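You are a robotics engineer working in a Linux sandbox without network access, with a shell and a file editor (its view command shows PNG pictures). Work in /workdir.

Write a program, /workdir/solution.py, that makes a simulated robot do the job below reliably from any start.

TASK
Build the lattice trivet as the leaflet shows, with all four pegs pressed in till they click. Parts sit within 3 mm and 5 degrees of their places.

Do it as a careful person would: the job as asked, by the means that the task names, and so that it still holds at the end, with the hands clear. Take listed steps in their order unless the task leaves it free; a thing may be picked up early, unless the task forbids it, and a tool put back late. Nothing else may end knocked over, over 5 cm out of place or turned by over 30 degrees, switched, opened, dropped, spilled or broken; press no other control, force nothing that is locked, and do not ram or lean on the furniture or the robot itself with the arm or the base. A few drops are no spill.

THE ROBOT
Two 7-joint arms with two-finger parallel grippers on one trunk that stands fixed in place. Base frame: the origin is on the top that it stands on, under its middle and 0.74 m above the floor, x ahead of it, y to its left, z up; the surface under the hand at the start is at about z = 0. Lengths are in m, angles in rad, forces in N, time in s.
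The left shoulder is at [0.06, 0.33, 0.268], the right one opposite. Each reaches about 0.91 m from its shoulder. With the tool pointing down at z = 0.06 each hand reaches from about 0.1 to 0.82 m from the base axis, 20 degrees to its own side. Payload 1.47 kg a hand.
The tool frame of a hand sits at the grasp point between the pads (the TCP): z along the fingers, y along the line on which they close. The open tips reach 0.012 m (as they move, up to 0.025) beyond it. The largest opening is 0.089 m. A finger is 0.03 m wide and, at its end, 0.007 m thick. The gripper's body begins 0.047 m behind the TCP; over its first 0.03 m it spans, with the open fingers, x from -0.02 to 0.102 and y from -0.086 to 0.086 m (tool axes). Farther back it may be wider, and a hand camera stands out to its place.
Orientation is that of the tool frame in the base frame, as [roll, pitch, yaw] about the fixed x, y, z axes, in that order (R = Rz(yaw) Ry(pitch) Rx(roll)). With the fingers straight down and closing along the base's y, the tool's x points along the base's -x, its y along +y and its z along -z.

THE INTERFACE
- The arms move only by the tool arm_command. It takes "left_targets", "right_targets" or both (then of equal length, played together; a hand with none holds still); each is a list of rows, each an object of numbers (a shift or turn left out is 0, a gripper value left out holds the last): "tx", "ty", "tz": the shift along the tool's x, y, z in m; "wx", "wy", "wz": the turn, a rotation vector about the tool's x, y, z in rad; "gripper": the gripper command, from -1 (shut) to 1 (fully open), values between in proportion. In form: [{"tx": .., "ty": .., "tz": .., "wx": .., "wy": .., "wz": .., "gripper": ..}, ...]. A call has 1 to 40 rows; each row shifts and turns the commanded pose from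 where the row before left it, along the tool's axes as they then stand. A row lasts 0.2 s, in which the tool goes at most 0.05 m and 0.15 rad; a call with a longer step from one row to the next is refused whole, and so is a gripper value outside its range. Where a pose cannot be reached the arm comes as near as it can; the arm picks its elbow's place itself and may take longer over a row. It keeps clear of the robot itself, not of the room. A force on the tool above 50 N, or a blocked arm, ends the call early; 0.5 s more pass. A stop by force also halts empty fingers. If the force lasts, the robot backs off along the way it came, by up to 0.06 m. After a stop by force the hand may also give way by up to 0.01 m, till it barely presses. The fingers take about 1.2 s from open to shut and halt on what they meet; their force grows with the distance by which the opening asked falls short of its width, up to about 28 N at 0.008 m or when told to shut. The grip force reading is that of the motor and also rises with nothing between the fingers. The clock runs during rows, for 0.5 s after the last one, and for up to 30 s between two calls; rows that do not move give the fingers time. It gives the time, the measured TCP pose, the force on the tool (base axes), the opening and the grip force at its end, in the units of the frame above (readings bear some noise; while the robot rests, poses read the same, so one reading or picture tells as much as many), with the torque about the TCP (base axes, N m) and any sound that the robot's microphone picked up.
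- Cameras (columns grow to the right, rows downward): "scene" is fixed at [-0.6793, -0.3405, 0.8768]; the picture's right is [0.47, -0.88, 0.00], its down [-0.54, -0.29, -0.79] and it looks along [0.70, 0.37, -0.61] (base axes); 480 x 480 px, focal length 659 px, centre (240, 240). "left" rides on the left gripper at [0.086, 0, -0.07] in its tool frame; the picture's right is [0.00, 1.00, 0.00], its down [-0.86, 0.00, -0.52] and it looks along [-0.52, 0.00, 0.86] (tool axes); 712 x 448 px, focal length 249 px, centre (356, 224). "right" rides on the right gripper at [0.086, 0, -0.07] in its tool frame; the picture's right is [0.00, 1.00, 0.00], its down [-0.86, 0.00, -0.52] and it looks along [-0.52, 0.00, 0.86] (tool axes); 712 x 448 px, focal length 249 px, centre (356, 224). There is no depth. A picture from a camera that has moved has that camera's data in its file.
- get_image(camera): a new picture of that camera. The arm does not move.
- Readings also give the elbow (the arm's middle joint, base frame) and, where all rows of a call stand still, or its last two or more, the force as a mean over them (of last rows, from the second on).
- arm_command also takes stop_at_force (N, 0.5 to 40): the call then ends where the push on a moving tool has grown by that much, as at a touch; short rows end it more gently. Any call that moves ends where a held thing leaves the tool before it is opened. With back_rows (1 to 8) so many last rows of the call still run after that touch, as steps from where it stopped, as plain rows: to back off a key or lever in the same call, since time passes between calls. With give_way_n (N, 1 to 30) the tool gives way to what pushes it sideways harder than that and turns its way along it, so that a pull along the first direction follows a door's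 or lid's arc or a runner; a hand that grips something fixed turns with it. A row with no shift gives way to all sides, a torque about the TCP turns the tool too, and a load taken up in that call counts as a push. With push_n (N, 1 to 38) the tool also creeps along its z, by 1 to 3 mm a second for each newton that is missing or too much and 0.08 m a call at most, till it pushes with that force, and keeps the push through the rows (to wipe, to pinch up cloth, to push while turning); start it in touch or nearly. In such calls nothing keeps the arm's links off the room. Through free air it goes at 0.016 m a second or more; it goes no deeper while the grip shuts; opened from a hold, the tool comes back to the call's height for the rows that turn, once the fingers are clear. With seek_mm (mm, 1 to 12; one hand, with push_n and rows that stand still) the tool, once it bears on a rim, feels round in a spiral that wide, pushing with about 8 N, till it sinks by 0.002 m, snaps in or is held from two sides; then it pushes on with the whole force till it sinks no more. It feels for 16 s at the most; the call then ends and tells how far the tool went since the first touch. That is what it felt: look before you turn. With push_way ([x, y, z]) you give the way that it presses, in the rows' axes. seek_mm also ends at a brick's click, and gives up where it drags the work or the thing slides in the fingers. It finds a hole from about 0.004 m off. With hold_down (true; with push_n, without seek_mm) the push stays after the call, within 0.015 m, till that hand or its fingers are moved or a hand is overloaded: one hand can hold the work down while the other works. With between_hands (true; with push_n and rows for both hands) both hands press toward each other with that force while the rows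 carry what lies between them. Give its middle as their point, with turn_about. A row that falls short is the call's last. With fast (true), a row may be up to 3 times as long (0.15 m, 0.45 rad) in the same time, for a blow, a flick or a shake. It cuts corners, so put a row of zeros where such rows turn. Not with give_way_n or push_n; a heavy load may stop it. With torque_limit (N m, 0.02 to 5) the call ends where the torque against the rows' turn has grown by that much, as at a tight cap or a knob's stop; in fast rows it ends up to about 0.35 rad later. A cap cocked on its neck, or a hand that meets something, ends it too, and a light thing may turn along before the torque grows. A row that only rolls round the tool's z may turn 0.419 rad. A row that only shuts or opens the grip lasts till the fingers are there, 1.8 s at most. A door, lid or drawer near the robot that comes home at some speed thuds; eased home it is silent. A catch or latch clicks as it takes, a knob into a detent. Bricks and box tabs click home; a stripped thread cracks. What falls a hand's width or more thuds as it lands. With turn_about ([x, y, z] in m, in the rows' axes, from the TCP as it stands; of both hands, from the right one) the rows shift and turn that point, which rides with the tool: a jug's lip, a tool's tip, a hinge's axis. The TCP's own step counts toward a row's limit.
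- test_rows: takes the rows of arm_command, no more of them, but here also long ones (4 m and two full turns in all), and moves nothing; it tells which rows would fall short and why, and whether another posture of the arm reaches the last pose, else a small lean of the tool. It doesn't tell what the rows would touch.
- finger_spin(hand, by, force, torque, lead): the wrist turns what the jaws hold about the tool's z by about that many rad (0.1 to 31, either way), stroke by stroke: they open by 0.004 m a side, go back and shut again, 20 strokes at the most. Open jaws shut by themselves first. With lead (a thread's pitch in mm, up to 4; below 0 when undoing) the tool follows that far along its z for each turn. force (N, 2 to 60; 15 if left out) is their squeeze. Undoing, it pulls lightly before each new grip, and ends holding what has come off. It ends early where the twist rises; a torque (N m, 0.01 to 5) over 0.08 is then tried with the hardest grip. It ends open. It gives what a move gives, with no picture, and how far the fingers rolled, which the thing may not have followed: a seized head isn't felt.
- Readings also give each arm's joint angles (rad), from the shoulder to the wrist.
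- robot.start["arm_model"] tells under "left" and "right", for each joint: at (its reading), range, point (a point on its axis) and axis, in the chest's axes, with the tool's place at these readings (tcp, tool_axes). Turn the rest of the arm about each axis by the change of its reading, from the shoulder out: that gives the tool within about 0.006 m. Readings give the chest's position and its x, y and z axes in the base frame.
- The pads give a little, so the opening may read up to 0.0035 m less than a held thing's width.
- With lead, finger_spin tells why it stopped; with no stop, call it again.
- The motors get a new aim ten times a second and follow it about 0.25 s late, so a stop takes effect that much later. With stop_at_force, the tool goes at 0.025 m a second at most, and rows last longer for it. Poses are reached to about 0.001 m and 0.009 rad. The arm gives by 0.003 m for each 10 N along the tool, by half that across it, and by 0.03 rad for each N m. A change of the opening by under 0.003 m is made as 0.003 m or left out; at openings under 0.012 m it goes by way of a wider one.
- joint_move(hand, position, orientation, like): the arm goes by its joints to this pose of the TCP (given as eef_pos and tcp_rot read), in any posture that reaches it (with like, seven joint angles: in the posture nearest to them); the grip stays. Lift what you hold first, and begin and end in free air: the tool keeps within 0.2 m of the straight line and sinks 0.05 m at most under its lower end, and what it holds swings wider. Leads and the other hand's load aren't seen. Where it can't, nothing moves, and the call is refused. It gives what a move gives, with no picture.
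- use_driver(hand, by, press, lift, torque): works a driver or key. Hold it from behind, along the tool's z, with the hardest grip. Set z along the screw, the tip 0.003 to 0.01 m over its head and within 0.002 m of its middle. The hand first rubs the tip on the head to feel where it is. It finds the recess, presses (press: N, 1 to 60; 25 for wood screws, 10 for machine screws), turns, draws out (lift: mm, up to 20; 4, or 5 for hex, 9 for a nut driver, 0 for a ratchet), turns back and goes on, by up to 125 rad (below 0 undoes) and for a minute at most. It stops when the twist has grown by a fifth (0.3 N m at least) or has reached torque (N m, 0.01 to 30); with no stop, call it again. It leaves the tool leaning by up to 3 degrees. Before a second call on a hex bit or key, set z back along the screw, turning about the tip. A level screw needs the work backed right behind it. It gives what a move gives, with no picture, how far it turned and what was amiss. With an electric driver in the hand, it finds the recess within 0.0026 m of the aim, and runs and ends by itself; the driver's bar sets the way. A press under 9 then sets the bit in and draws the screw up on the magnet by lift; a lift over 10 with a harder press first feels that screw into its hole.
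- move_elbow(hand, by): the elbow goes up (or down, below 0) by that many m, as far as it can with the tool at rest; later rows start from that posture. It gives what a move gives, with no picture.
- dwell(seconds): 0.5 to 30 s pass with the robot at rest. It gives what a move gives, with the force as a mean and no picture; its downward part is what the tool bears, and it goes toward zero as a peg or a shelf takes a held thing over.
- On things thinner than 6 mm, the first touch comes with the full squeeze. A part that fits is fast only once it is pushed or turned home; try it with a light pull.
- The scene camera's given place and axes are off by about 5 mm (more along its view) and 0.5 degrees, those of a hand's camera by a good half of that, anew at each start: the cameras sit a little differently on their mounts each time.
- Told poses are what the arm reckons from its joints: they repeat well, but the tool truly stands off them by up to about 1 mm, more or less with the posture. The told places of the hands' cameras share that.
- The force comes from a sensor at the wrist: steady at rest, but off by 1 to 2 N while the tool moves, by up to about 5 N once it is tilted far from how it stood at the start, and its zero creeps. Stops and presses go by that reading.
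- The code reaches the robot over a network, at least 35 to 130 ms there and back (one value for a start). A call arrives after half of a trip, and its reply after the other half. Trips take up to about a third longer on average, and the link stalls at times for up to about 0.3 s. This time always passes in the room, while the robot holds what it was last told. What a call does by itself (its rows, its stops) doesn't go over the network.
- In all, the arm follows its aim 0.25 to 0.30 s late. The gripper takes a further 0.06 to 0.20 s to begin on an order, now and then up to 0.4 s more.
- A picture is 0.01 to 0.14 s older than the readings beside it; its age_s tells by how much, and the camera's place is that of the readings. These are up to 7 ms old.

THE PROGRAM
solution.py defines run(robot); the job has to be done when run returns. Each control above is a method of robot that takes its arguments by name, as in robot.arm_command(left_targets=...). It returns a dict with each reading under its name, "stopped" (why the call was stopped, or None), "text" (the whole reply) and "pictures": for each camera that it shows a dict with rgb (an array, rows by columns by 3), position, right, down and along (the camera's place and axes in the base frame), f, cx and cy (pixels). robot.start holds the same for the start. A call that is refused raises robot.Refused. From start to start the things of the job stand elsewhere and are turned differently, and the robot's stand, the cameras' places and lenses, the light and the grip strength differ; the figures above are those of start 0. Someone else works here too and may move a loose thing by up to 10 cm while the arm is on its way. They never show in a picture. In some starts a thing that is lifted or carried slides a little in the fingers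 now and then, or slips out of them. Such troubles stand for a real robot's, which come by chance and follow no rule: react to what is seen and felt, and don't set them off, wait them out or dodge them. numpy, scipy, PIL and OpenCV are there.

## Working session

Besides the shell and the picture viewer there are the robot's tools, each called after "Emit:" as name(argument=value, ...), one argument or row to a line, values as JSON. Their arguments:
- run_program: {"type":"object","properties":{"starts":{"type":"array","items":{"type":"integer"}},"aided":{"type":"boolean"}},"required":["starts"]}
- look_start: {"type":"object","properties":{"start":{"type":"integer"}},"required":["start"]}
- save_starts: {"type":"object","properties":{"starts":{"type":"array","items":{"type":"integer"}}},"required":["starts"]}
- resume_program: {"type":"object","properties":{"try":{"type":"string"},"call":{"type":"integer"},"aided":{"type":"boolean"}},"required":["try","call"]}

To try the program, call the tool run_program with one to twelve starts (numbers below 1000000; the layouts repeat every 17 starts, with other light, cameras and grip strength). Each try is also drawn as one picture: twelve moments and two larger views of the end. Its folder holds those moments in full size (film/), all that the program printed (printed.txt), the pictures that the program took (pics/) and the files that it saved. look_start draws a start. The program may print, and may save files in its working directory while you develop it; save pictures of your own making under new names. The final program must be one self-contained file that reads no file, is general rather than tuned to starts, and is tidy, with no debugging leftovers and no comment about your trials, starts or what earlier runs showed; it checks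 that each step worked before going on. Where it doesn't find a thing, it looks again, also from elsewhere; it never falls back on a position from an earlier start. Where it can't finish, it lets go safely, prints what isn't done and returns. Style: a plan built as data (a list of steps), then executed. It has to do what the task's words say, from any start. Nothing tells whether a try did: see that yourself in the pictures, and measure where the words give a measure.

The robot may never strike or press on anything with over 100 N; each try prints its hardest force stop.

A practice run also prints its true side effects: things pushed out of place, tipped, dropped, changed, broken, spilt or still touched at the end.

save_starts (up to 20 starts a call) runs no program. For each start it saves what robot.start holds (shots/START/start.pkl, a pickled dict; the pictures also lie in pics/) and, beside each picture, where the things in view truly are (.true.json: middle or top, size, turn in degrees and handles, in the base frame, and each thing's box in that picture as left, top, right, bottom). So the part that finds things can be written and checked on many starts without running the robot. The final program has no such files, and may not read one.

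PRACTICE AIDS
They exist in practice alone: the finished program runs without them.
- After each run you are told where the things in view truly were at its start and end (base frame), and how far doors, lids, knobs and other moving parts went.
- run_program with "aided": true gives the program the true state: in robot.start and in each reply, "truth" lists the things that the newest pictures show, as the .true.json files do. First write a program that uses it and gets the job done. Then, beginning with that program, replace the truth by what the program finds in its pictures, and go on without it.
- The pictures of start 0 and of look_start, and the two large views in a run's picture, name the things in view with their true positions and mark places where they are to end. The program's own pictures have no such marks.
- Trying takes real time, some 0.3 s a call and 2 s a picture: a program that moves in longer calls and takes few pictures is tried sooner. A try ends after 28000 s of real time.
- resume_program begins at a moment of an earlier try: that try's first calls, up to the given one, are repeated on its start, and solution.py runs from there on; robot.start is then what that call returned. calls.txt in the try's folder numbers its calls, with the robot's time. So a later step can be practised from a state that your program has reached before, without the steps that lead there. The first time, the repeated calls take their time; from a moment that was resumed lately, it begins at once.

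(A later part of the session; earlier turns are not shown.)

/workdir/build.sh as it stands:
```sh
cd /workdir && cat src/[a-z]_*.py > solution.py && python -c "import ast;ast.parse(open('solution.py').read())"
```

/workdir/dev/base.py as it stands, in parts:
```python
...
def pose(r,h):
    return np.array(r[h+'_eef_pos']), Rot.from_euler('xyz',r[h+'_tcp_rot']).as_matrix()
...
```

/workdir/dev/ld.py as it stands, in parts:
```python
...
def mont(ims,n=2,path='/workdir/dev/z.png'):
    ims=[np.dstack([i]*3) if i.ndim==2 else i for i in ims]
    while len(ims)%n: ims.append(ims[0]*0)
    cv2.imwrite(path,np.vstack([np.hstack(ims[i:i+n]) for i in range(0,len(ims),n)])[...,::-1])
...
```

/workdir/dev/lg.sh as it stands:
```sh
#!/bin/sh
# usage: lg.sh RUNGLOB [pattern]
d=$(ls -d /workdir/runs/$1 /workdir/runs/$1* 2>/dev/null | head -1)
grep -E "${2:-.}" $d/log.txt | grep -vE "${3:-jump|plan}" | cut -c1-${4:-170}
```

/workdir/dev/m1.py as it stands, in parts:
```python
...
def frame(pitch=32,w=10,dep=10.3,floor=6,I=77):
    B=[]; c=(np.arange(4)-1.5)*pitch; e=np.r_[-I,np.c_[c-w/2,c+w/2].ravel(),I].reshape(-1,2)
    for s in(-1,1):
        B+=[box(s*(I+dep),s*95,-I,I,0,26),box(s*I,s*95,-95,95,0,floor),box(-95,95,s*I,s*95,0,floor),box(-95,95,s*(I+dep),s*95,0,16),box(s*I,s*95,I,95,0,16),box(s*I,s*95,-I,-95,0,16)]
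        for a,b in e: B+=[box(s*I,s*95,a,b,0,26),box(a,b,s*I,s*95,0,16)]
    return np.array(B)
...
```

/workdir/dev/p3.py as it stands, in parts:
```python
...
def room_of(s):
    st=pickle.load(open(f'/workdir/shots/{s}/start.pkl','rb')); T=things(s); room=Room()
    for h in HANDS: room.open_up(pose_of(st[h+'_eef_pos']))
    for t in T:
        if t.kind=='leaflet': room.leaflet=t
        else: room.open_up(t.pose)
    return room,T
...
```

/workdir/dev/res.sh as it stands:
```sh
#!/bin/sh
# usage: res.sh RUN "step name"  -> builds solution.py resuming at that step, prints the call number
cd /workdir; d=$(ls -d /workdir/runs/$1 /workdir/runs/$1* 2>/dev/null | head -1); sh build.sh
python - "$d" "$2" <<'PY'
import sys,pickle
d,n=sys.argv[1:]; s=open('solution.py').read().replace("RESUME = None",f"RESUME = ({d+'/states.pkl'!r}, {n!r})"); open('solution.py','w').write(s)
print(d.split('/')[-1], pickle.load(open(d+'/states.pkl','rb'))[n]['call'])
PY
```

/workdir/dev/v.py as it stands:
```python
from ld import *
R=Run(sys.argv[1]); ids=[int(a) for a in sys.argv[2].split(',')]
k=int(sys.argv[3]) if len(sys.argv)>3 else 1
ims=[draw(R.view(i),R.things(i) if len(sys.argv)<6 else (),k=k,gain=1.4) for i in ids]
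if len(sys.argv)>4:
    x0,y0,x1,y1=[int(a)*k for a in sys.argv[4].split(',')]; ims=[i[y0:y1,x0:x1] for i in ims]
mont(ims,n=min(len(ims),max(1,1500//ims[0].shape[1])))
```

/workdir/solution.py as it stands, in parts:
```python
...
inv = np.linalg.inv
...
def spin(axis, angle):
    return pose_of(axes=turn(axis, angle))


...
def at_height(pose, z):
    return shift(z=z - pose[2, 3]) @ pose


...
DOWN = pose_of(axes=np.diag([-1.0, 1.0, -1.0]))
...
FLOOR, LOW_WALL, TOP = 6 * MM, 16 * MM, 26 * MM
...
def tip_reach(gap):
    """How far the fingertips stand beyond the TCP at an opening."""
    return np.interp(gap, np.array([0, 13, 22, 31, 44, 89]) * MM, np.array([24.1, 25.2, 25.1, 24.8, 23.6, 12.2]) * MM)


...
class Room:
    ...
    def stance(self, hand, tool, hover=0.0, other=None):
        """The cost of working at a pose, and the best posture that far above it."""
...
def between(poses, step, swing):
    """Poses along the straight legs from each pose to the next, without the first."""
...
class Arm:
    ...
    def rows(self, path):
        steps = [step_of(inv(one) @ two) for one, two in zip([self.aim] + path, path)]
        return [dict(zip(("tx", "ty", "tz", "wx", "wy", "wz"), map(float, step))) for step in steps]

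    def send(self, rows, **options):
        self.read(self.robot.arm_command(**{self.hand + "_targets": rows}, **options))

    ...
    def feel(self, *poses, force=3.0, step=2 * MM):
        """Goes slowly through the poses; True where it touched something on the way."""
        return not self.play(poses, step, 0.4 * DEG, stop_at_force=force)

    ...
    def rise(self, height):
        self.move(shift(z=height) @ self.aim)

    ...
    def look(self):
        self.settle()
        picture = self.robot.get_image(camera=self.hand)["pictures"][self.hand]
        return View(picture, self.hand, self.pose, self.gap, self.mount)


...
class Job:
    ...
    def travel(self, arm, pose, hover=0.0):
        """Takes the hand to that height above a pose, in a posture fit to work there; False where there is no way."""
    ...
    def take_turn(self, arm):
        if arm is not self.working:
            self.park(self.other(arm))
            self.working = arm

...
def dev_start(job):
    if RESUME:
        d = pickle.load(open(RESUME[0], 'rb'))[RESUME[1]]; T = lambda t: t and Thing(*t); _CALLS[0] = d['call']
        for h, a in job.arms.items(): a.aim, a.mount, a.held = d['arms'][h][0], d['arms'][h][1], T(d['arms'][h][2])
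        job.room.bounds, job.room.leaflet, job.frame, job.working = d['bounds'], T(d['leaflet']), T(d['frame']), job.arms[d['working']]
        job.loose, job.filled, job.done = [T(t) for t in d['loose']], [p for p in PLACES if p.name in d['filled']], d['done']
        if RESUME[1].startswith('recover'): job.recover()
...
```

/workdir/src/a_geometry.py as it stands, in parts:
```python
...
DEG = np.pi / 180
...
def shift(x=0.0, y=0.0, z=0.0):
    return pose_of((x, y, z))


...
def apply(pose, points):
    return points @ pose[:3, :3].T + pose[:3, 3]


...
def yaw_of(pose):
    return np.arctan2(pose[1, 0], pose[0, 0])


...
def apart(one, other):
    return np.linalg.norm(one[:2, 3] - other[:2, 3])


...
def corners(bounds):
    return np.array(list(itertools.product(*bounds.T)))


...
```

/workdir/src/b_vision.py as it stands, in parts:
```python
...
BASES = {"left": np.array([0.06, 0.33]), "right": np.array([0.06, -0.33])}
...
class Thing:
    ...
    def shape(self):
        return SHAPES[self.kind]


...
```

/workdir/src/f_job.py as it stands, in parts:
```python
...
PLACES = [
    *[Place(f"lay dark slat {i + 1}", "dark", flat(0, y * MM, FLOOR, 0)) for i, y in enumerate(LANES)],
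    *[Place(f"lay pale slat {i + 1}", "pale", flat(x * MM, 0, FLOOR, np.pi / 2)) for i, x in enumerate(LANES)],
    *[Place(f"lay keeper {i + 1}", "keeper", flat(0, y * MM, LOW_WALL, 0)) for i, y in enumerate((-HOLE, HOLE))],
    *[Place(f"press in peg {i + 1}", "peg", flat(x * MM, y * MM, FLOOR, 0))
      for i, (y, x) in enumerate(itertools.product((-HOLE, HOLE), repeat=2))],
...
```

```bash
cd /workdir; sh dev/lg.sh 025_start12 . 'holds (lay k|press)' 160 | awk '/STEP lay dark slat 4/{f=1} f' | grep -v jump | head -75
```

```text
[48|387] STEP lay dark slat 4
[48|387] plan dark []
[48|387] TROUBLE no hand can carry the part
[48|387] STEP recover0
[50|393] no way left 8.869 [0.4  0.42 0.36]
[55|411] refind 0.8616 [-0.69 -1.81 -1.59  0.1   5.25 -7.4 ]
[56|415] refused it found no way there; nothing moved
[57|419] refind 0.8492 [ 0.37  1.62  1.21 -6.04 -3.43  3.01]
[57|419] holds lay dark slat 1 0.703 [-0.5  -0.41 -0.49 -9.01 -4.63 -0.44]
[57|419] holds lay dark slat 2 0.6803 [-0.53 -0.44 -0.32 -2.48 -0.74 -2.5 ]
[57|419] holds lay dark slat 3 0.6977 [-0.24  0.16 -0.43 11.91  3.45 -1.88]
[57|419] holds lay dark slat 4 0.1222 [ 0.14  0.36  0.39 -4.21  4.74 -3.9 ]
[57|419] holds lay pale slat 1 0.2226 [-1.26 -1.31  2.11  0.48 -3.52  0.29]
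[57|419] holds lay pale slat 2 0.2043 [ 0.33 -0.18  0.14 -3.84  5.45  4.05]
[57|419] holds lay pale slat 3 0.2517 [ -0.09   0.15   0.1  -12.46   0.44   6.07]
[57|419] holds lay pale slat 4 0.2203 [ -0.36   0.44   1.46   1.44 -15.89  -9.43]
[57|419] found True {}
[57|419] STEP lay dark slat 4
[57|419] plan dark [(3.4, 'l', -62, False), (4.2, 'l', 62, False), (4.4, 'l', -32, True), (4.6, 'l', -32, False)]
[58|427] see dark 0.9358 [ 2.42  1.44  0.12  0.41 -3.47  3.33] -2.161
[58|431] grip 8.7 [-0.13 -0.07  0.4   0.59 -5.   -2.46]
[59|434] held (0.74, 135) [0.85 0.13 0.16 0.18 1.16 6.06] 8.7 T[-2. -1.  2.] tilt 0
[60|439] held (0.73, 135) [-0.02  0.01  0.12  0.61  0.47  0.1 ] 8.7 T[-2. -1.  2.] tilt 0
[60|439] frame (0.91, 848) [ 0.47  0.14 -0.21  2.31 -0.56  4.32]
[61|442] held (0.51, 135) [-0.09  0.1   0.08  0.59  0.09 -1.48] 8.7 T[-3. -0.  2.] tilt 0
[61|442] frame (0.88, 784) [-0.19 -0.04  0.2   0.36 -0.18  0.27]
[61|449] borne [0.4 0.4 3.2] [-2.09  0.08 18.2   3.33 -3.12  2.08]
[61|451] borne [0.2 0.6 3.9] [-2.19  0.46 17.91  1.33 -0.12  9.08]
[61|453] borne [-0.3  0.6  4.3] [-2.28 -0.49 17.73  1.35  2.89 -2.92]
[61|455] borne [ 1.5 -0.4  3.1] [-2.23  0.91 18.14  1.34 -2.12 13.08]
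[61|457] borne [-1.4 -0.4  4.4] [-1.32 -1.03 17.94  1.32 -2.11 -9.92]
[62|462] held (0.74, 151) [ 0.01  0.05  0.   -0.43  1.12  3.09] 9.1 T[-2. -1.  2.] tilt 0
[62|462] frame (0.9, 850) [ 0.25 -0.15  0.09 -1.58 -0.4  -1.56]
[63|465] SLID (0.58, 135)
[63|465] held (0.67, 141) [-6.63 -0.02  3.51 -0.6  26.03 -2.09] 8.7 T[ 4.  0. -2.] tilt 0
[63|465] frame (0.9, 771) [-0.21  0.23  0.04  2.39 -0.59  0.51]
[63|472] borne [-0.2 -0.3  3.1] [ -0.97   0.06  17.78  -0.67 -12.98  -0.88]
[63|474] borne [0.4 0.  2.4] [-0.85  0.37 18.1  -3.8  -9.98  6.01]
[63|476] borne [-0.9  0.7  1.9] [-1.23 -1.03 17.74  1.33 -6.99 -6.81]
[63|478] borne [ 0.9 -0.7  1.3] [-1.63  1.15 17.01  3.39 -2.97 11.25]
[63|480] borne [-0.1  0.   1. ] [ -1.91  -1.61  16.86   1.32  -4.   -18.81]
[63|481] entered False 5.137 [ 0.7  0.7 -0.6]
[64|488] SLID (0.46, 138)
[64|488] held (0.52, 157) [-11.87  -0.13   0.54   0.5   39.85  -2.56] 8.7 T[14. -1.  5.] tilt 7
[64|488] frame (0.91, 849) [ 0.18 -0.07 -0.1  -1.19  2.01 -2.38]
[65|491] held (0.52, 156) [-0.75  0.12  0.18 -0.19 -1.49 -3.01] 8.7 T[16. -1.  4.] tilt 9
[65|491] frame (0.89, 793) [ 0.01  0.01 -0.01 -0.02 -0.08  0.64]
[65|498] borne [-0.4 -0.2  0.3] [-1.17 -0.36 16.6  -0.18  1.45 -2.78]
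[65|498] borne [-0.4 -0.2  0.3] [-1.17 -0.36 16.6  -0.18  1.45 -2.78]
[65|499] entered False 2.925 [1.  0.  0.8]
[65|504] press 6 -1.551 [ 0.8  0.3 -0.4]
[66|512] frame (0.91, 979) [-0.01  0.25  0.06  1.83  0.3   0.74]
[66|512] holds lay dark slat 4 0.6895 [-1.16 -0.1  -0.24 -1.9  13.12  2.93]
[66|512] STEP lay pale slat 1
[66|512] plan pale [(0.6, 'l', 0, False), (0.6, 'l', 0, False), (0.7, 'l', 0, False), (0.7, 'l', 0, False)]
[67|519] see pale 1 [ 0.34 -0.27  0.43  0.15  1.39  7.28] -0.1698
[67|523] grip 9.1 [ 0.15 -0.11  0.09  0.41 -0.   -0.48]
[68|526] SLID (0.9, 109)
[68|526] held (0.97, 109) [0.09 0.03 0.76 0.4  3.18 4.93] 8.7 T[-0.  0. -1.] tilt 1
[69|530] held (0.89, 111) [-0.25  0.08  0.21  1.1   1.57  0.4 ] 8.7 T[-1.  0. -1.] tilt 1
[69|530] frame (0.79, 822) [-0.65  0.06  0.09 -1.96 -5.83  0.45]
[70|533] held (0.96, 111) [-0.02  0.02  0.25  0.89  3.67  0.15] 8.7 T[-1.  1. -0.] tilt 0
[70|533] frame (0.77, 797) [ 0.16 -0.01 -0.31 -0.89 -0.66  0.5 ]
[70|540] entered True 8.575 [1.1 2.2 5.2]
[70|545] press 6 6.427 [0.7 1.4 0. ]
[70|546] press 14 6.427 [0.6 1.  1.4]
[71|551] frame (0.76, 814) [-0.75 -1.21  0.38  0.21  3.15  3.18]
[71|551] holds lay pale slat 1 0.9639 [  0.39   0.58   6.31 -15.24 -36.26   7.78]
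[71|551] TROUBLE the part does not sit in its place
[71|551] STEP recover1
[73|557] no way left 8.869 [0.4  0.42 0.36]
[78|575] refind 0.8684 [-0.36 -1.76 -1.66  4.16  6.04 -5.28]
[79|579] refused it found no way there; nothing moved
[80|583] refind 0.8454 [ 0.48  1.48  1.35 -5.83 -5.76  1.64]
[80|583] holds lay dark slat 1 0.6703 [-0.75 -0.18  0.09 -3.58 -1.85 -3.79]
```

```bash
cd /workdir/dev; python v.py 025_start12 57,58,60,62,63,65 2 230,90,480,330
```

```text
(no output)
```

View /workdir/dev/z.png

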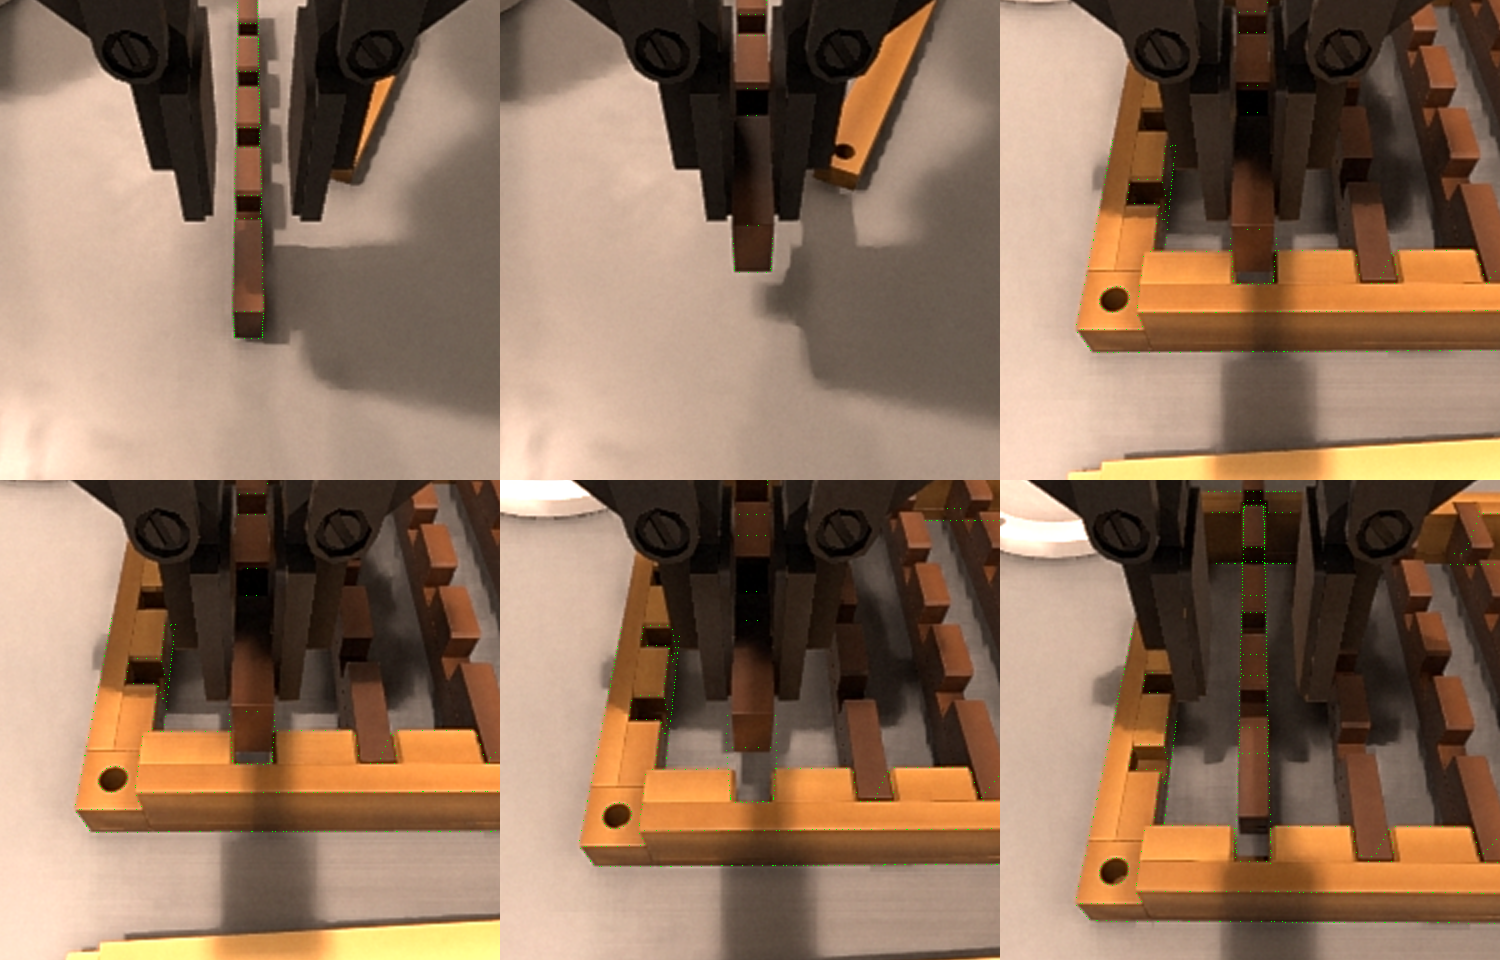

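```bash
cd /workdir; for s in 0 7 12 13 14; do echo "== $s"; sh dev/lg.sh 025_start$s 'STEP|held|SLID|grip' zzz 130 | awk '/STEP/{st=$0} /grip/{g=$3} /held/{ if ($0 ~ /tilt ([2-9]|1[0-9])/ || $0 ~ /T\[[^]]*[2-9]\./ ) print substr(st,index(st,"STEP")+5), "|", $0 }' | head -14; done; grep -h "see " runs/025_start*/log.txt | awk '{k=$3; z=$NF; s[k]+=z; q[k]+=z*z; n[k]++} END{for(k in s) print k, n[k], s[k]/n[k], sqrt(q[k]/n[k]-(s[k]/n[k])^2)}'; grep -h "grip" runs/025_start*/log.txt | awk '{printf "%s ", $3}'
```

```text
== 0
lay dark slat 1 | [16|69] held (0.87, 138) [ 0.02  0.07  0.17 -0.31  2.98  0.23] 8.8 T[1. 0. 2.] tilt 0
lay pale slat 3 | [47|301] held (0.84, 110) [-0.04  0.09  0.17  1.53  1.78  0.69] 8.8 T[-2.  0.  1.] tilt 1
== 7
lay dark slat 2 | [22|114] held (0.72, 181) [-0.19 -0.08 -1.07 -0.95  2.57  2.47] 9.3 T[-1. -0. -2.] tilt 0
lay dark slat 4 | [33|194] held (0.86, 138) [ 0.01 -0.02 -0.11 -0.7  -0.93  0.29] 9 T[ 1. -0.  2.] tilt 0
lay keeper 1 | [56|378] held (0.85, 193) [ -0.2    0.23  -1.32   0.01 -16.16   1.7 ] 17.3 T[-1. -1.  2.] tilt 0
lay keeper 2 | [62|416] held (0.85, 192) [-0.04  0.    0.1  -0.23  0.19  0.09] 17.3 T[2. 0. 1.] tilt 0
press in peg 3 | [78|541] held (0.8, 41) [  -5.24   -0.36    8.44    0.02 -166.23   -0.05] 14.4 T[  7.   1. -10.] tilt 0
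recover2 | [113|701] held (1.0, 50) [ 0.3  -0.03 -0.01 -0.15  0.11 -0.  ] 14.7 T[0. 2. 0.] tilt 1
== 12
lay dark slat 1 | [15|83] held (0.78, 106) [ 0.87 -0.77  0.11  0.15  3.93 -4.96] 8.7 T[-2.  1.  1.] tilt 0
lay dark slat 1 | [16|87] held (0.8, 105) [ 0.12  0.07  0.03  0.06 -0.54  0.31] 8.7 T[-2.  0.  1.] tilt 0
lay dark slat 1 | [17|90] held (0.68, 103) [-0.07  0.04  0.01  0.57 -0.21  0.8 ] 8.7 T[-2.  1.  2.] tilt 0
lay dark slat 1 | [18|110] held (0.82, 101) [-0.03 -0.03  0.08  0.44  1.13 -0.74] 8.7 T[-2.  1.  1.] tilt 1
lay dark slat 1 | [19|113] held (0.65, 102) [-0.09  0.03  0.15  0.36 -0.93  1.12] 8.7 T[-2.  0.  1.] tilt 1
lay dark slat 1 | [20|133] held (0.75, 102) [-0.02  0.02  0.    0.46  0.75 -0.36] 9.1 T[-2.  1.  1.] tilt 0
lay dark slat 1 | [21|136] held (0.59, 101) [-0.07  0.    0.03 -0.3   0.71  1.01] 8.7 T[-2.  1.  1.] tilt 0
lay dark slat 1 | [22|156] held (0.8, 102) [ 0.   -0.22 -0.01  1.5   0.66 -3.57] 8.7 T[-3.  1.  2.] tilt 0
lay dark slat 2 | [29|216] held (0.76, 135) [0.63 0.17 0.26 0.33 2.46 8.04] 8.7 T[-3. -1.  2.] tilt 0
lay dark slat 2 | [30|220] held (0.72, 135) [-0.01  0.03  0.04  0.85 -0.18 -0.45] 8.7 T[-2. -0.  2.] tilt 0
lay dark slat 2 | [31|223] held (0.68, 135) [-0.08  0.    0.05  0.31 -0.1  -0.09] 8.7 T[-2. -0.  2.] tilt 1
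lay dark slat 2 | [32|248] held (0.72, 151) [ 0.12  0.07 -0.06  0.26  0.41  1.78] 9.1 T[-2. -0.  2.] tilt 0
lay dark slat 2 | [33|251] held (0.68, 135) [-0.1   0.01  0.05  0.65 -0.23 -0.46] 8.7 T[-3. -0.  2.] tilt 0
lay dark slat 2 | [34|264] held (0.76, 135) [ 0.32 -0.07 -0.17  0.57  1.39 -0.86] 8.7 T[-3.  0.  1.] tilt 0
== 13
lay dark slat 1 | [16|68] held (0.88, 129) [ 0.42  0.39  0.08 -0.4  -2.59  7.83] 8.7 T[0. 0. 2.] tilt 0
lay pale slat 1 | [39|253] held (0.85, 116) [ 0.29  0.37  0.08 -2.24  0.12 10.36] 9.2 T[-0.  0.  1.] tilt 2
lay pale slat 1 | [40|257] held (0.82, 117) [ 0.09 -0.05  0.12 -2.44 -1.07 -0.96] 9.2 T[-1. -1.  1.] tilt 2
lay pale slat 1 | [41|260] held (0.88, 117) [-0.06 -0.05  0.11 -2.64  0.72 -0.15] 9.2 T[-0.  0.  1.] tilt 2
== 14
lay dark slat 1 | [16|68] held (0.92, 123) [ 0.    0.04  0.26 -0.53  1.32 -0.28] 8.7 T[-0. -0.  2.] tilt 0
lay dark slat 4 | [32|188] held (0.73, 156) [-0.03 -0.03 -0.09 -2.12  0.88  0.93] 8.7 T[-2.  0.  2.] tilt 0
lay dark slat 4 | [33|191] held (0.83, 157) [-0.07  0.1   0.02  2.76  1.37 -0.59] 8.7 T[-1. -0.  2.] tilt 0
lay keeper 2 | [85|495] held (0.86, 211) [-0.78 -0.27 -2.62  1.41 98.35  7.48] 17.7 T[-0.  2. -0.] tilt 7
lay keeper 2 | [86|500] held (0.76, 209) [ -1.19   0.2   -4.27   2.03 119.43   5.28] 17.7 T[-1.  1.  0.] tilt 9
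lay keeper 2 | [87|503] held (0.79, 209) [-0.08 -0.01  0.08  1.39  1.01 -1.33] 17.7 T[-1.  0. -1.] tilt 5
lay keeper 2 | [88|513] held (0.78, 209) [ 0.17 -0.08 -0.2   1.21 -0.65 -0.91] 17.7 T[-1.  0. -0.] tilt 5
lay keeper 2 | [89|516] held (0.78, 209) [-0.12  0.    0.09  1.15  0.63 -0.92] 17.7 T[-1. -0. -0.] tilt 5
press in peg 1 | [117|637] held (1.0, 51) [ 0.22 -0.04  0.15  0.46  1.3  -0.  ] 14.7 T[-2. -1.  1.] tilt 0
dark 23 -1.18147 0.459711
peg 13 4.19292 0.246807
pale 17 -0.616876 0.490296
keeper 13 -1.24831 1.80174
8.8 8.8 8.8 8.8 8.8 9.1 8.8 9.1 17.3 17.3 15.2 15.2 15.2 8.7 8.7 9.1 8.7 8.7 8.7 9.1 9.2 8.7 8.7 8.7 8.7 9.2 9.2 8.7 8.7 17.1 17.1 17.1 8.7 8.7 9.2 9.2 9.2 8.7 8.7 9.2 17.3 17.3 15.2 15.2 15.2 9 9 9.3 9 9 9 9.3 9 17.3 17.3 14.7 14.4 14.4 14.7 14.7 14.7 14.7 
```

```bash
cd /workdir; sh dev/lg.sh 025_start14 . zzz 150 | awk '/STEP lay keeper 2/{f=1} f' | head -26; sh dev/lg.sh 025_start0 . zzz 150 | awk '/STEP lay dark slat 1/{f=1} f' | head -18; sh dev/lg.sh 025_start12 'plan|TROUBLE|found' zzz 150 | head -12
```

```text
[83|476] STEP lay keeper 2
[83|476] plan keeper [(1.3, 'l', 0, False), (2.0, 'l', -32, False), (2.1, 'l', 32, False), (3.2, 'l', 62, False)]
[83|477]    test e other arm; short by 0.003 m and 0.0 rad; no clear posture reaches the last pose from here; it does with the tool turned by [-0.052,
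[83|477] cannot left
[83|480] jump left [ 0.08 -0.15  0.07] [ 1.22  0.27  0.32  2.2  -0.13  0.69 -2.9 ] 0.08244
[84|484] see keeper 0.9737 [1.51 0.84 0.04 0.19 0.83 3.27] 0.03623
[84|488] grip 17.3 [ 0.28  0.01  0.09 -0.6  -2.   -2.97]
[85|495] SLID (0.34, 211)
[85|495] held (0.86, 211) [-0.78 -0.27 -2.62  1.41 98.35  7.48] 17.7 T[-0.  2. -0.] tilt 7
[85|497] jump left [ 0.08 -0.15  0.12] [ 1.06  0.19  0.48  2.15 -0.12  0.83 -2.9 ] 0.02134
[85|498] jump left [0.38 0.1  0.07] [ 0.71  0.06 -0.11  2.46  0.15  0.66  0.98] 0.005012
[86|500] SLID (0.28, 201)
[86|500] held (0.76, 209) [ -1.19   0.2   -4.27   2.03 119.43   5.28] 17.7 T[-1.  1.  0.] tilt 9
[86|500] frame (0.88, 499) [-0.23  0.55 -0.99 -3.79 -1.02 -0.31]
[87|503] held (0.79, 209) [-0.08 -0.01  0.08  1.39  1.01 -1.33] 17.7 T[-1.  0. -1.] tilt 5
[87|503] frame (0.85, 439) [-0.02 -0.11 -0.07  0.45 -2.38 -2.15]
[87|506] entered [-1.   0.6  3.3] [-0.58  1.48  9.01  1.55  2.86  3.79]
[87|511] jump left [0.38 0.1  0.07] [0.28 0.11 0.26 2.39 0.23 0.77 0.87] 0.1102
[88|513] held (0.78, 209) [ 0.17 -0.08 -0.2   1.21 -0.65 -0.91] 17.7 T[-1.  0. -0.] tilt 5
[88|513] frame (0.81, 494) [-0.19  0.24  0.07 -2.19  0.42 -0.19]
[89|516] held (0.78, 209) [-0.12  0.    0.09  1.15  0.63 -0.92] 17.7 T[-1. -0. -0.] tilt 5
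[89|516] frame (0.83, 443) [ 0.2  -0.14  0.12  0.97 -0.64  0.16]
[89|519] entered [-0.9  0.8  3.2] [-0.35  1.44  8.97 -3.86 -0.89 -1.02]
[89|528] press 6 3.742 [ 0.3 -0.1  0.7]
[89|529] press 14 3.642 [0.2 0.5 1.1]
[90|533] frame (0.75, 608) [-0.53  0.82  0.43  3.4   3.12  1.66]
[14|54] STEP lay dark slat 1
[14|54] plan dark [(0.3, 'r', 0, False), (0.3, 'r', 0, False), (0.8, 'r', -32, False), (0.8, 'r', -32, False)]
[14|57] jump right [0.37 0.11 0.28] [ 0.96  0.19 -0.01  1.65  0.02  1.3  -0.73] 0.02706
[14|58] jump right [0.52 0.17 0.08] [ 0.85  0.89 -0.04  1.16  0.03  1.09 -1.51] 0.03813
[15|62] see dark 0.8724 [-0.7  -0.31 -0.65 -0.27 -1.15  1.6 ] -1.302
[15|66] grip 8.8 [-0.27  0.09  0.26 -1.59 -2.   -1.32]
[16|69] held (0.87, 138) [ 0.02  0.07  0.17 -0.31  2.98  0.23] 8.8 T[1. 0. 2.] tilt 0
[16|71] jump right [0.33 0.13 0.08] [ 1.07  0.41 -0.04  1.97  0.03  0.77  0.26] 0.02078
[17|73] held (0.87, 137) [ 0.03 -0.01  0.11 -0.33 -1.74  0.34] 8.8 T[-1.  0.  1.] tilt 0
[17|73] frame (0.84, 936) [ 0.3   0.36 -0.46  1.07 -7.26 -0.13]
[18|76] held (0.86, 138) [ 0.03 -0.02  0.01 -0.43 -1.2  -0.37] 8.8 T[-1.  1.  1.] tilt 0
[18|76] frame (0.8, 852) [-0.01 -0.08 -0.03  1.49  0.5   0.82]
[18|83] borne [0.2 0.3 0.6] [-1.31 -0.14 16.56 -3.23  2.71  2.93]
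[18|83] borne [0.2 0.3 0.6] [-1.31 -0.14 16.56 -3.23  2.71  2.93]
[18|84] entered False 1.359 [ 0.2 -0.2  0.1]
[18|89] press 6 0.3662 [0.4 0.3 0.4]
[19|93] frame (0.85, 937) [ 0.57  0.04  0.33 -3.34  1.06  1.97]
[19|93] holds lay dark slat 1 0.8182 [ 0.14  0.51 -0.37  3.64 16.92 -1.54]
[13|60] found True {'dark': 1}
[13|60] plan dark [(0.6, 'r', 0, False), (0.8, 'r', -32, False), (0.9, 'r', 0, False), (1.6, 'r', 32, False)]
[13|65] refused it found no way there; nothing moved
[13|69] refused it found no way there; nothing moved
[22|161] plan dark [(0.3, 'r', 0, False), (0.4, 'r', 0, False), (0.8, 'r', -32, False), (0.9, 'r', -32, False)]
[27|200] plan dark [(3.5, 'l', -62, False), (3.5, 'l', -62, False), (4.0, 'l', -32, False), (4.3, 'l', 62, False)]
[36|281] plan dark [(0.8, 'r', 0, False), (0.9, 'r', 0, False), (1.2, 'l', -32, False), (1.3, 'r', -32, False)]
[41|323] plan dark [(3.8, 'l', -62, False), (4.6, 'l', 62, False), (5.3, 'l', -32, False), (5.4, 'l', -62, True)]
[48|387] plan dark []
[48|387] TROUBLE no hand can carry the part
[56|415] refused it found no way there; nothing moved
[57|419] found True {}
```

```bash
cd /workdir/dev; python v.py 025_start14 83,84 1; grep -nE "^ *(48[6-9]|49[0-9])\b" ../runs/025_start14/calls.txt | cut -c1-260 | head -14
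```

```text
486:486 607.1 s dwell
487:487 608.3 s arm_command
488:488 609.7 s arm_command
489:489 611.0 s arm_command
490:490 612.0 s dwell
491:491 612.9 s arm_command
492:492 614.0 s dwell
493:493 614.8 s arm_command
494:494 615.9 s dwell
495:495 615.9 s get_image
496:496 616.4 s test_rows
497:497 617.6 s joint_move
498:498 622.8 s joint_move
499:499 623.9 s dwell
```

View /workdir/dev/z.png

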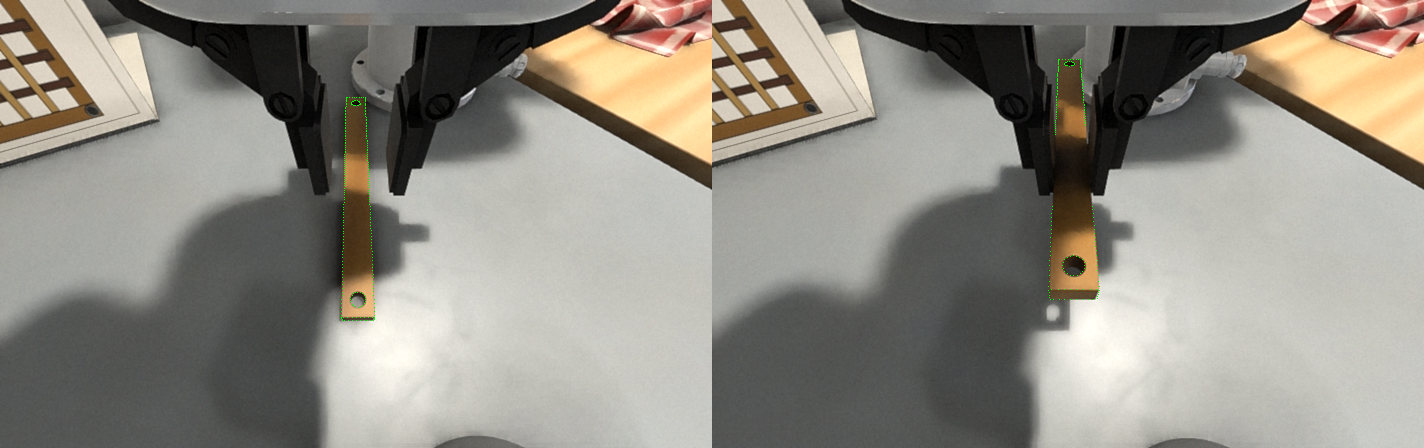

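```bash
cd /workdir/dev; cat data.py | head -30; ls ../shots | tr '\n' ' '; cat p3.py | head -40
```

```text
import glob,pickle,json,numpy as np
NAMES={'trivet frame':'frame','dark slat':'dark','pale slat':'pale','keeper bar':'keeper','black peg':'peg','peg block':'block','lattice trivet leaflet':'leaflet'}
def sets():
    return sorted(glob.glob('/workdir/runs/00[78]_start*/shots.pkl'),key=lambda p:int(p.split('start')[1].split('/')[0]))
def truth(s):
    t=json.load(open(f'/workdir/shots/{s%17}/pics/000_scene.true.json'))['things']
    for h in('left','right'):
        for x in json.load(open(f'/workdir/shots/{s%17}/pics/000_{h}.true.json'))['things']:
            if not any(y['centre']==x['centre'] for y in t): t.append(x)
    return [(NAMES.get(x['name'],x['name']),np.array(x['centre']),np.radians(x['yaw'])) for x in t]
0 1 10 11 12 13 14 15 16 2 3 4 5 6 7 8 9 from ld import *
from scipy.optimize import linear_sum_assignment
import pickle
def things(s):
    out=[]
    for n,c,y in truth(s):
        if n=='leaflet':
            R=turn(2,y)@turn(0,LEAN); out.append(Thing(n,pose_of(np.r_[c[:2],0]-np.r_[(R@[0,0.15,0])[:2],0],R)))
        elif n in SHAPES: out.append(Thing(n,flat(c[0],c[1],0.004*(n=='peg'),y)))
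    return out
def room_of(s):
    st=pickle.load(open(f'/workdir/shots/{s}/start.pkl','rb')); T=things(s); room=Room()
    for h in HANDS: room.open_up(pose_of(st[h+'_eef_pos']))
    for t in T:
        if t.kind=='leaflet': room.leaflet=t
        else: room.open_up(t.pose)
    return room,T
if __name__=='__main__':
  for s in range(17):
    room,T=room_of(s); fr=[t for t in T if t.kind=='frame'][0]; line=f'{s:2}'
    for kind in('dark','pale','keeper','peg'):
        slots=[a[2][1] for a in PLAN[5:] if a[2][0]==kind]; src=[t for t in T if t.kind==kind]
        if not src: continue
        sh=SHAPES[kind]; h=sh.size[2]-GRIP_DEPTH[kind]+tip_reach(sh.size[1])
        turns=np.arange(0,360,60 if kind=='peg' else 180)*DEG; offs={0:0.} if kind=='peg' else GRIP_OFFSETS
        keys=list(itertools.product(HANDS,offs))
        f=lambda P:np.array([[min(room.stance(hd,p@spin(2,a)@shift(o,0,h)@DOWN,CARRY)[0] for a in turns) for hd,o in keys] for p in P]).clip(max=99)
        A,B=f([t.pose for t in src]),f([fr.pose@p for p in slots])
        C=A[:,None]+B[None]+np.array([offs[o] for _,o in keys]); M=C.min(2); i,j=linear_sum_assignment(M**2); w=M[i,j].argmax(); k=C[i[w],j[w]].argmin()
        line+=f' | {kind} {A[i[w],k]:.1f}+{B[j[w],k]:.1f} {keys[k][0][0]}{keys[k][1]*1e3:+.0f}'
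    print(line)
```

```bash
cd /workdir/dev; cat > p4.py <<'E'
from p3 import *
ims=[]
for s in range(17):
    room,T=room_of(s); fr=[t for t in T if t.kind=='frame'][0]
    d=lambda k:min(apart(fr.pose@p.pose,shift(*BASES['left'])) for p in PLACES if p.kind==k)
    d0=min(apart(fr.pose@p.pose,np.eye(4)) for p in PLACES if p.kind=='peg')
    print(s,np.round(fr.pose[:2,3],3),round(yaw_of(fr.pose)/DEG),[round(d(k),3) for k in ('dark','pale','keeper','peg')],round(d0,3))
    im=np.full((300,300,3),235,np.uint8); px=lambda p:np.int32(np.c_[(0.75-p[:,1])*250,(0.85-p[:,0])*250])
    for t in T:
        c={'frame':(220,140,40),'dark':(110,50,30),'pale':(200,190,60),'keeper':(240,100,0),'peg':(0,0,0),'block':(170,120,90),'leaflet':(120,120,255)}[t.kind]
        cv2.fillConvexPoly(im,cv2.convexHull(px(apply(t.pose,corners(t.shape.bounds)))),c)
    for b in [*BASES.values(),(0,0)]: cv2.circle(im,tuple(px(np.array([b]))[0].tolist()),14,(90,90,90),-1)
    cv2.circle(im,tuple(px(np.array([BASES['left']]))[0].tolist()),50,(255,0,0),1)
    cv2.putText(im,str(s),(5,20),0,0.6,(0,0,0),1); ims.append(im[30:250,20:280]); cv2.putText(ims[-1],str(s),(5,20),0,0.6,(0,0,0),1)
mont(ims,6)
E
python p4.py
```

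```text
0 [0.3  0.16] -138 [np.float64(0.249), np.float64(0.288), np.float64(0.213), np.float64(0.202)] 0.248
1 [0.27 0.17] -147 [np.float64(0.215), np.float64(0.248), np.float64(0.181), np.float64(0.158)] 0.247
2 [0.26 0.12] -121 [np.float64(0.245), np.float64(0.283), np.float64(0.21), np.float64(0.196)] 0.17
3 [0.26 0.1 ] -146 [np.float64(0.253), np.float64(0.299), np.float64(0.215), np.float64(0.218)] 0.187
4 [0.28 0.1 ] -118 [np.float64(0.27), np.float64(0.303), np.float64(0.235), np.float64(0.212)] 0.171
5 [0.31 0.17] -125 [np.float64(0.254), np.float64(0.302), np.float64(0.216), np.float64(0.228)] 0.243
6 [0.26 0.12] -143 [np.float64(0.243), np.float64(0.29), np.float64(0.205), np.float64(0.211)] 0.191
7 [0.32 0.13] -141 [np.float64(0.279), np.float64(0.317), np.float64(0.243), np.float64(0.23)] 0.247
8 [0.27 0.09] -122 [np.float64(0.273), np.float64(0.308), np.float64(0.237), np.float64(0.219)] 0.164
9 [0.26 0.11] -127 [np.float64(0.255), np.float64(0.296), np.float64(0.218), np.float64(0.212)] 0.169
10 [0.3 0.1] -123 [np.float64(0.285), np.float64(0.327), np.float64(0.248), np.float64(0.242)] 0.196
11 [0.3  0.15] -136 [np.float64(0.253), np.float64(0.296), np.float64(0.216), np.float64(0.213)] 0.236
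12 [0.21 0.19] -90 [np.float64(0.174), np.float64(0.175), np.float64(0.155), np.float64(0.083)] 0.158
13 [0.27 0.16] -124 [np.float64(0.219), np.float64(0.266), np.float64(0.181), np.float64(0.19)] 0.203
14 [0.3  0.15] -150 [np.float64(0.259), np.float64(0.285), np.float64(0.226), np.float64(0.193)] 0.264
15 [0.3  0.09] -123 [np.float64(0.29), np.float64(0.331), np.float64(0.254), np.float64(0.245)] 0.195
16 [0.29 0.13] -142 [np.float64(0.257), np.float64(0.298), np.float64(0.22), np.float64(0.213)] 0.225
```

View /workdir/dev/z.png

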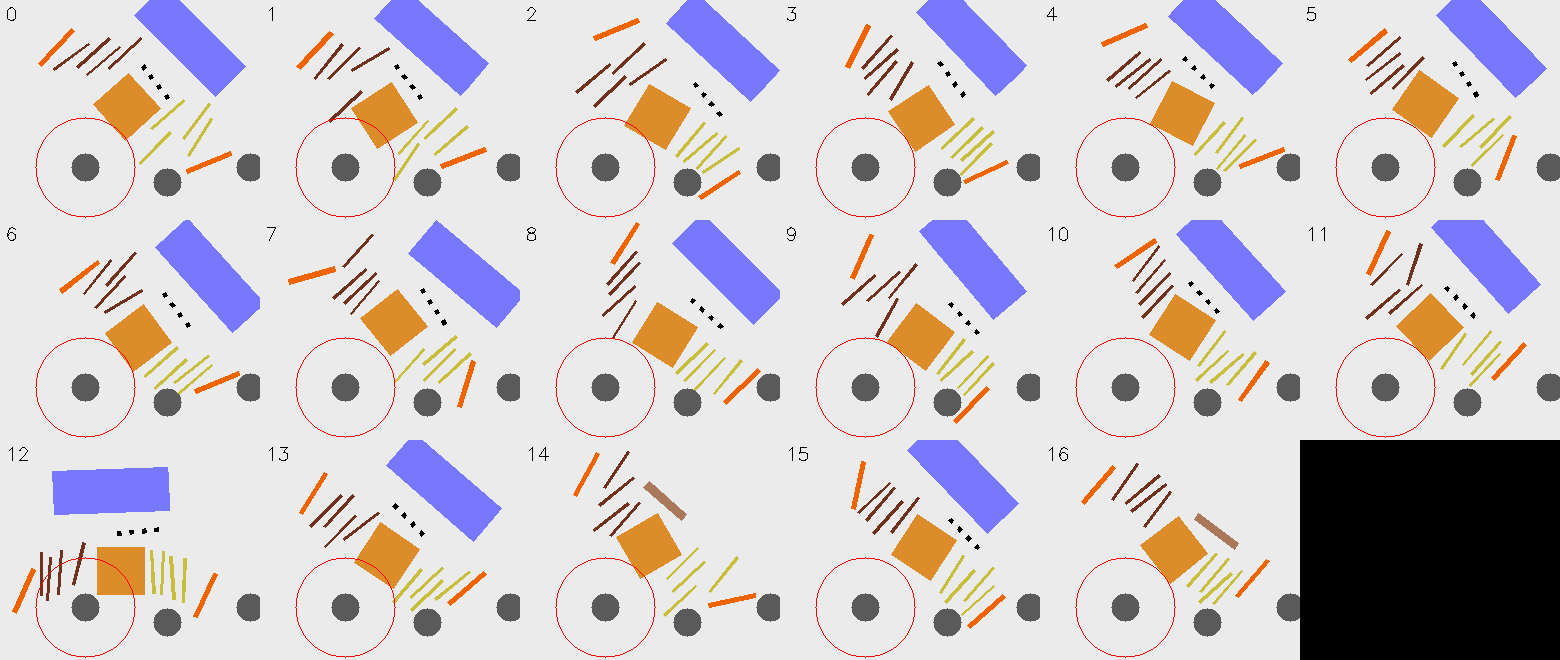

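```bash
cd /workdir; cat dev/probe.py | head -30; sh dev/res.sh 025_start0 "lay dark slat 1"; cat >> solution.py <<'E'

def _run(robot):
    job = Job(robot); dev_start(job); job.working=None
    arm = job.arms['right']; job.take_turn(arm)
    F = job.frame.pose
    s = 1 if apart(F@shift(0.086), shift(*BASES['left'])) > apart(F@shift(-0.086), shift(*BASES['left'])) else -1
    arm.grip(0.06)
    grip = shift(s*0.086, 0, TOP + tip_reach(arm.gap)) @ DOWN
    opts = sorted([(job.room.stance('right', F@grip@spin(2,a), 0.04)[0], a) for a in (0, np.pi)])
    grip = grip @ spin(2, opts[0][1])
    print(job.travel(arm, F@grip, 0.04))
    def tr():
        arm.look(); t=[t for t in robot.truth if t['name']=='trivet frame'][0]; print(t['centre'], t['yaw'], arm.pose[:3,3]*1e3, round(yaw_of(arm.pose@DOWN)/DEG,1), arm.force)
    tr()
    arm.feel(shift(z=-0.004)@F@grip, force=3); tr()
    goal = shift(-0.045, 0.045) @ F @ grip
    arm.send(arm.rows(between([arm.aim, at_height(goal, arm.aim[2,3])], 0.004, 0.02)), push_n=8); print(arm.text[:300]); arm.aim=arm.pose; tr()
    F2 = arm.pose @ inv(grip)
    arm.send(arm.rows(between([arm.aim, F2@spin(2,15*DEG)@grip], 0.004, 0.02)), push_n=8); print(arm.text[:300]); arm.aim=arm.pose; tr()
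    arm.rise(0.05); tr()
E
```

```text
def _run(robot):
    job=Job(robot); arm=job.arms['right']; job.working=arm
    arm.grip(23*MM)
    arm.rise(0.058-arm.tips); arm.grip(0)
    arm.move(shift(z=0.049-arm.tips)@arm.aim)
    for f in (8,12,16,20,24,28,32,38):
        r=robot.arm_command(right_targets=[{'tz':0.0}]*5,push_n=f,give_way_n=1); arm.read(r)
        print(f,r['time'],f'{arm.tips*1e3:.1f}',arm.force,np.array(r['right_wrist_torque']),arm.pose[:2,3]*1e3,arm.pose[:2,2]/DEG,r.get('heard',''),(r.get('stopped') or '')[:60])
        if r.get('heard'): break
    print([l for l in r['text'].split('\n') if not l.startswith(('left','right_','chest'))])
    arm.aim=arm.pose; arm.rise(0.03); arm.grip(0.02); arm.look()
    print([(x['centre'],x['yaw'],x['tilt']) for x in _VIEWS[-1]['truth'] if x['name'] in('keeper bar','black peg') and x['centre'][0]<0.3])
025_start0 54
```

Emit:
resume_program(
  try="025_start0",
  call=54,
  aided=true,
)

```text
start 0: the program ran to its end; ended at 113 s after 20 calls; force stops 0; side effects: none; picture: runs/026_start0/film.png
truly, at the start (base frame, m): trivet frame middle [0.303, 0.162, 0.013], turned -138.0 degrees; dark slat middle [0.516, 0.17, 0.01], turned -47.0 degrees; pale slat middle [0.271, -0.001, 0.01], turned -49.0 degrees; dark slat middle [0.486, 0.256, 0.01], turned -50.0 degrees; pale slat middle [0.138, 0.049, 0.01], turned -45.0 degrees; dark slat middle [0.518, 0.296, 0.01], turned -47.0 degrees; pale slat middle [0.244, -0.115, 0.01], turned -37.0 degrees; dark slat middle [0.503, 0.383, 0.01], turned -54.0 degrees; pale slat middle [0.18, -0.13, 0.01], turned -33.0 degrees; keeper bar middle [0.54, 0.444, 0.005], turned -44.0 degrees; keeper bar middle [0.081, -0.166, 0.005], turned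 -68.0 degrees; black peg middle [0.46, 0.095, 0.019], turned -142.0 degrees; black peg middle [0.421, 0.065, 0.019], turned -142.0 degrees; black peg middle [0.382, 0.034, 0.019], turned -142.0 degrees; black peg middle [0.342, 0.003, 0.019], turned -142.0 degrees; lattice trivet leaflet middle [0.553, -0.078, 0.133], turned -135.0 degrees
truly, at the end (base frame, m): trivet frame middle [0.269, 0.194, 0.013], turned -136.0 degrees; dark slat middle [0.516, 0.17, 0.01], turned -47.0 degrees; pale slat middle [0.271, -0.001, 0.01], turned -49.0 degrees; dark slat middle [0.486, 0.256, 0.01], turned -50.0 degrees; pale slat middle [0.138, 0.049, 0.01], turned -45.0 degrees; dark slat middle [0.518, 0.296, 0.01], turned -47.0 degrees; pale slat middle [0.244, -0.115, 0.01], turned -37.0 degrees; dark slat middle [0.503, 0.383, 0.01], turned -54.0 degrees; pale slat middle [0.18, -0.13, 0.01], turned -33.0 degrees; keeper bar middle [0.54, 0.444, 0.005], turned -44.0 degrees; keeper bar middle [0.081, -0.166, 0.005], turned -68.0 degrees; black peg middle [0.46, 0.095, 0.019], turned -142.0 degrees; black peg middle [0.421, 0.065, 0.019], turned -142.0 degrees; black peg middle [0.382, 0.034, 0.019], turned -142.0 degrees; black peg middle [0.342, 0.003, 0.019], turned -142.0 degrees; peg block middle [0.401, 0.049, 0.009], turned -142.0 degrees
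True
[0.303, 0.162, 0.013] -138.0 [366.1 219.1  85.3] 42.1 [0.2 0.1 0.2]
[0.303, 0.162, 0.013] -138.0 [366.1 219.1  46.5] 42.1 [0.5 0.2 0.3]
time: 102.4
left_eef_pos: [0.2508, 0.521, 0.3599]
left_tcp_rot: [-3.14, -0.003, -0.436]
left_wrist_force: [0.0, 0.0, 0.4]
left_wrist_torque: [0.01, 0.0, 0.01]
left_finger_gap: 0.0224
left_gripper_force: 0.0
left_joint angles: [-0.752, -0.7, -0.023, 2.262, -0.012, 1.576, -1.206]
left_elbow: [-0.0489,
[0.269, 0.194, 0.013] -136.0 [321.7 264.8  45.9] 42.5 [-0.2 -4.9  9.1]
time: 107.2
left_eef_pos: [0.2508, 0.521, 0.3599]
left_tcp_rot: [-3.14, -0.003, -0.435]
left_wrist_force: [0.2, -0.1, 0.2]
left_wrist_torque: [0.03, 0.03, 0.01]
left_finger_gap: 0.0224
left_gripper_force: 0.1
left_joint angles: [-0.752, -0.7, -0.023, 2.262, -0.012, 1.576, -1.206]
left_elbow: [-0.048
[0.269, 0.194, 0.013] -136.0 [305.3 279.4  46.1] 57.2 [ 1.3 -3.9  8.7]
[0.269, 0.194, 0.013] -136.0 [305.6 279.   96. ] 56.9 [0.4 0.  0.1]
real 27 views 5
```

```bash
cd /workdir/dev; python v.py 025_start7 75,76,77 4 300,150,420,270
```

```text
(no output)
```

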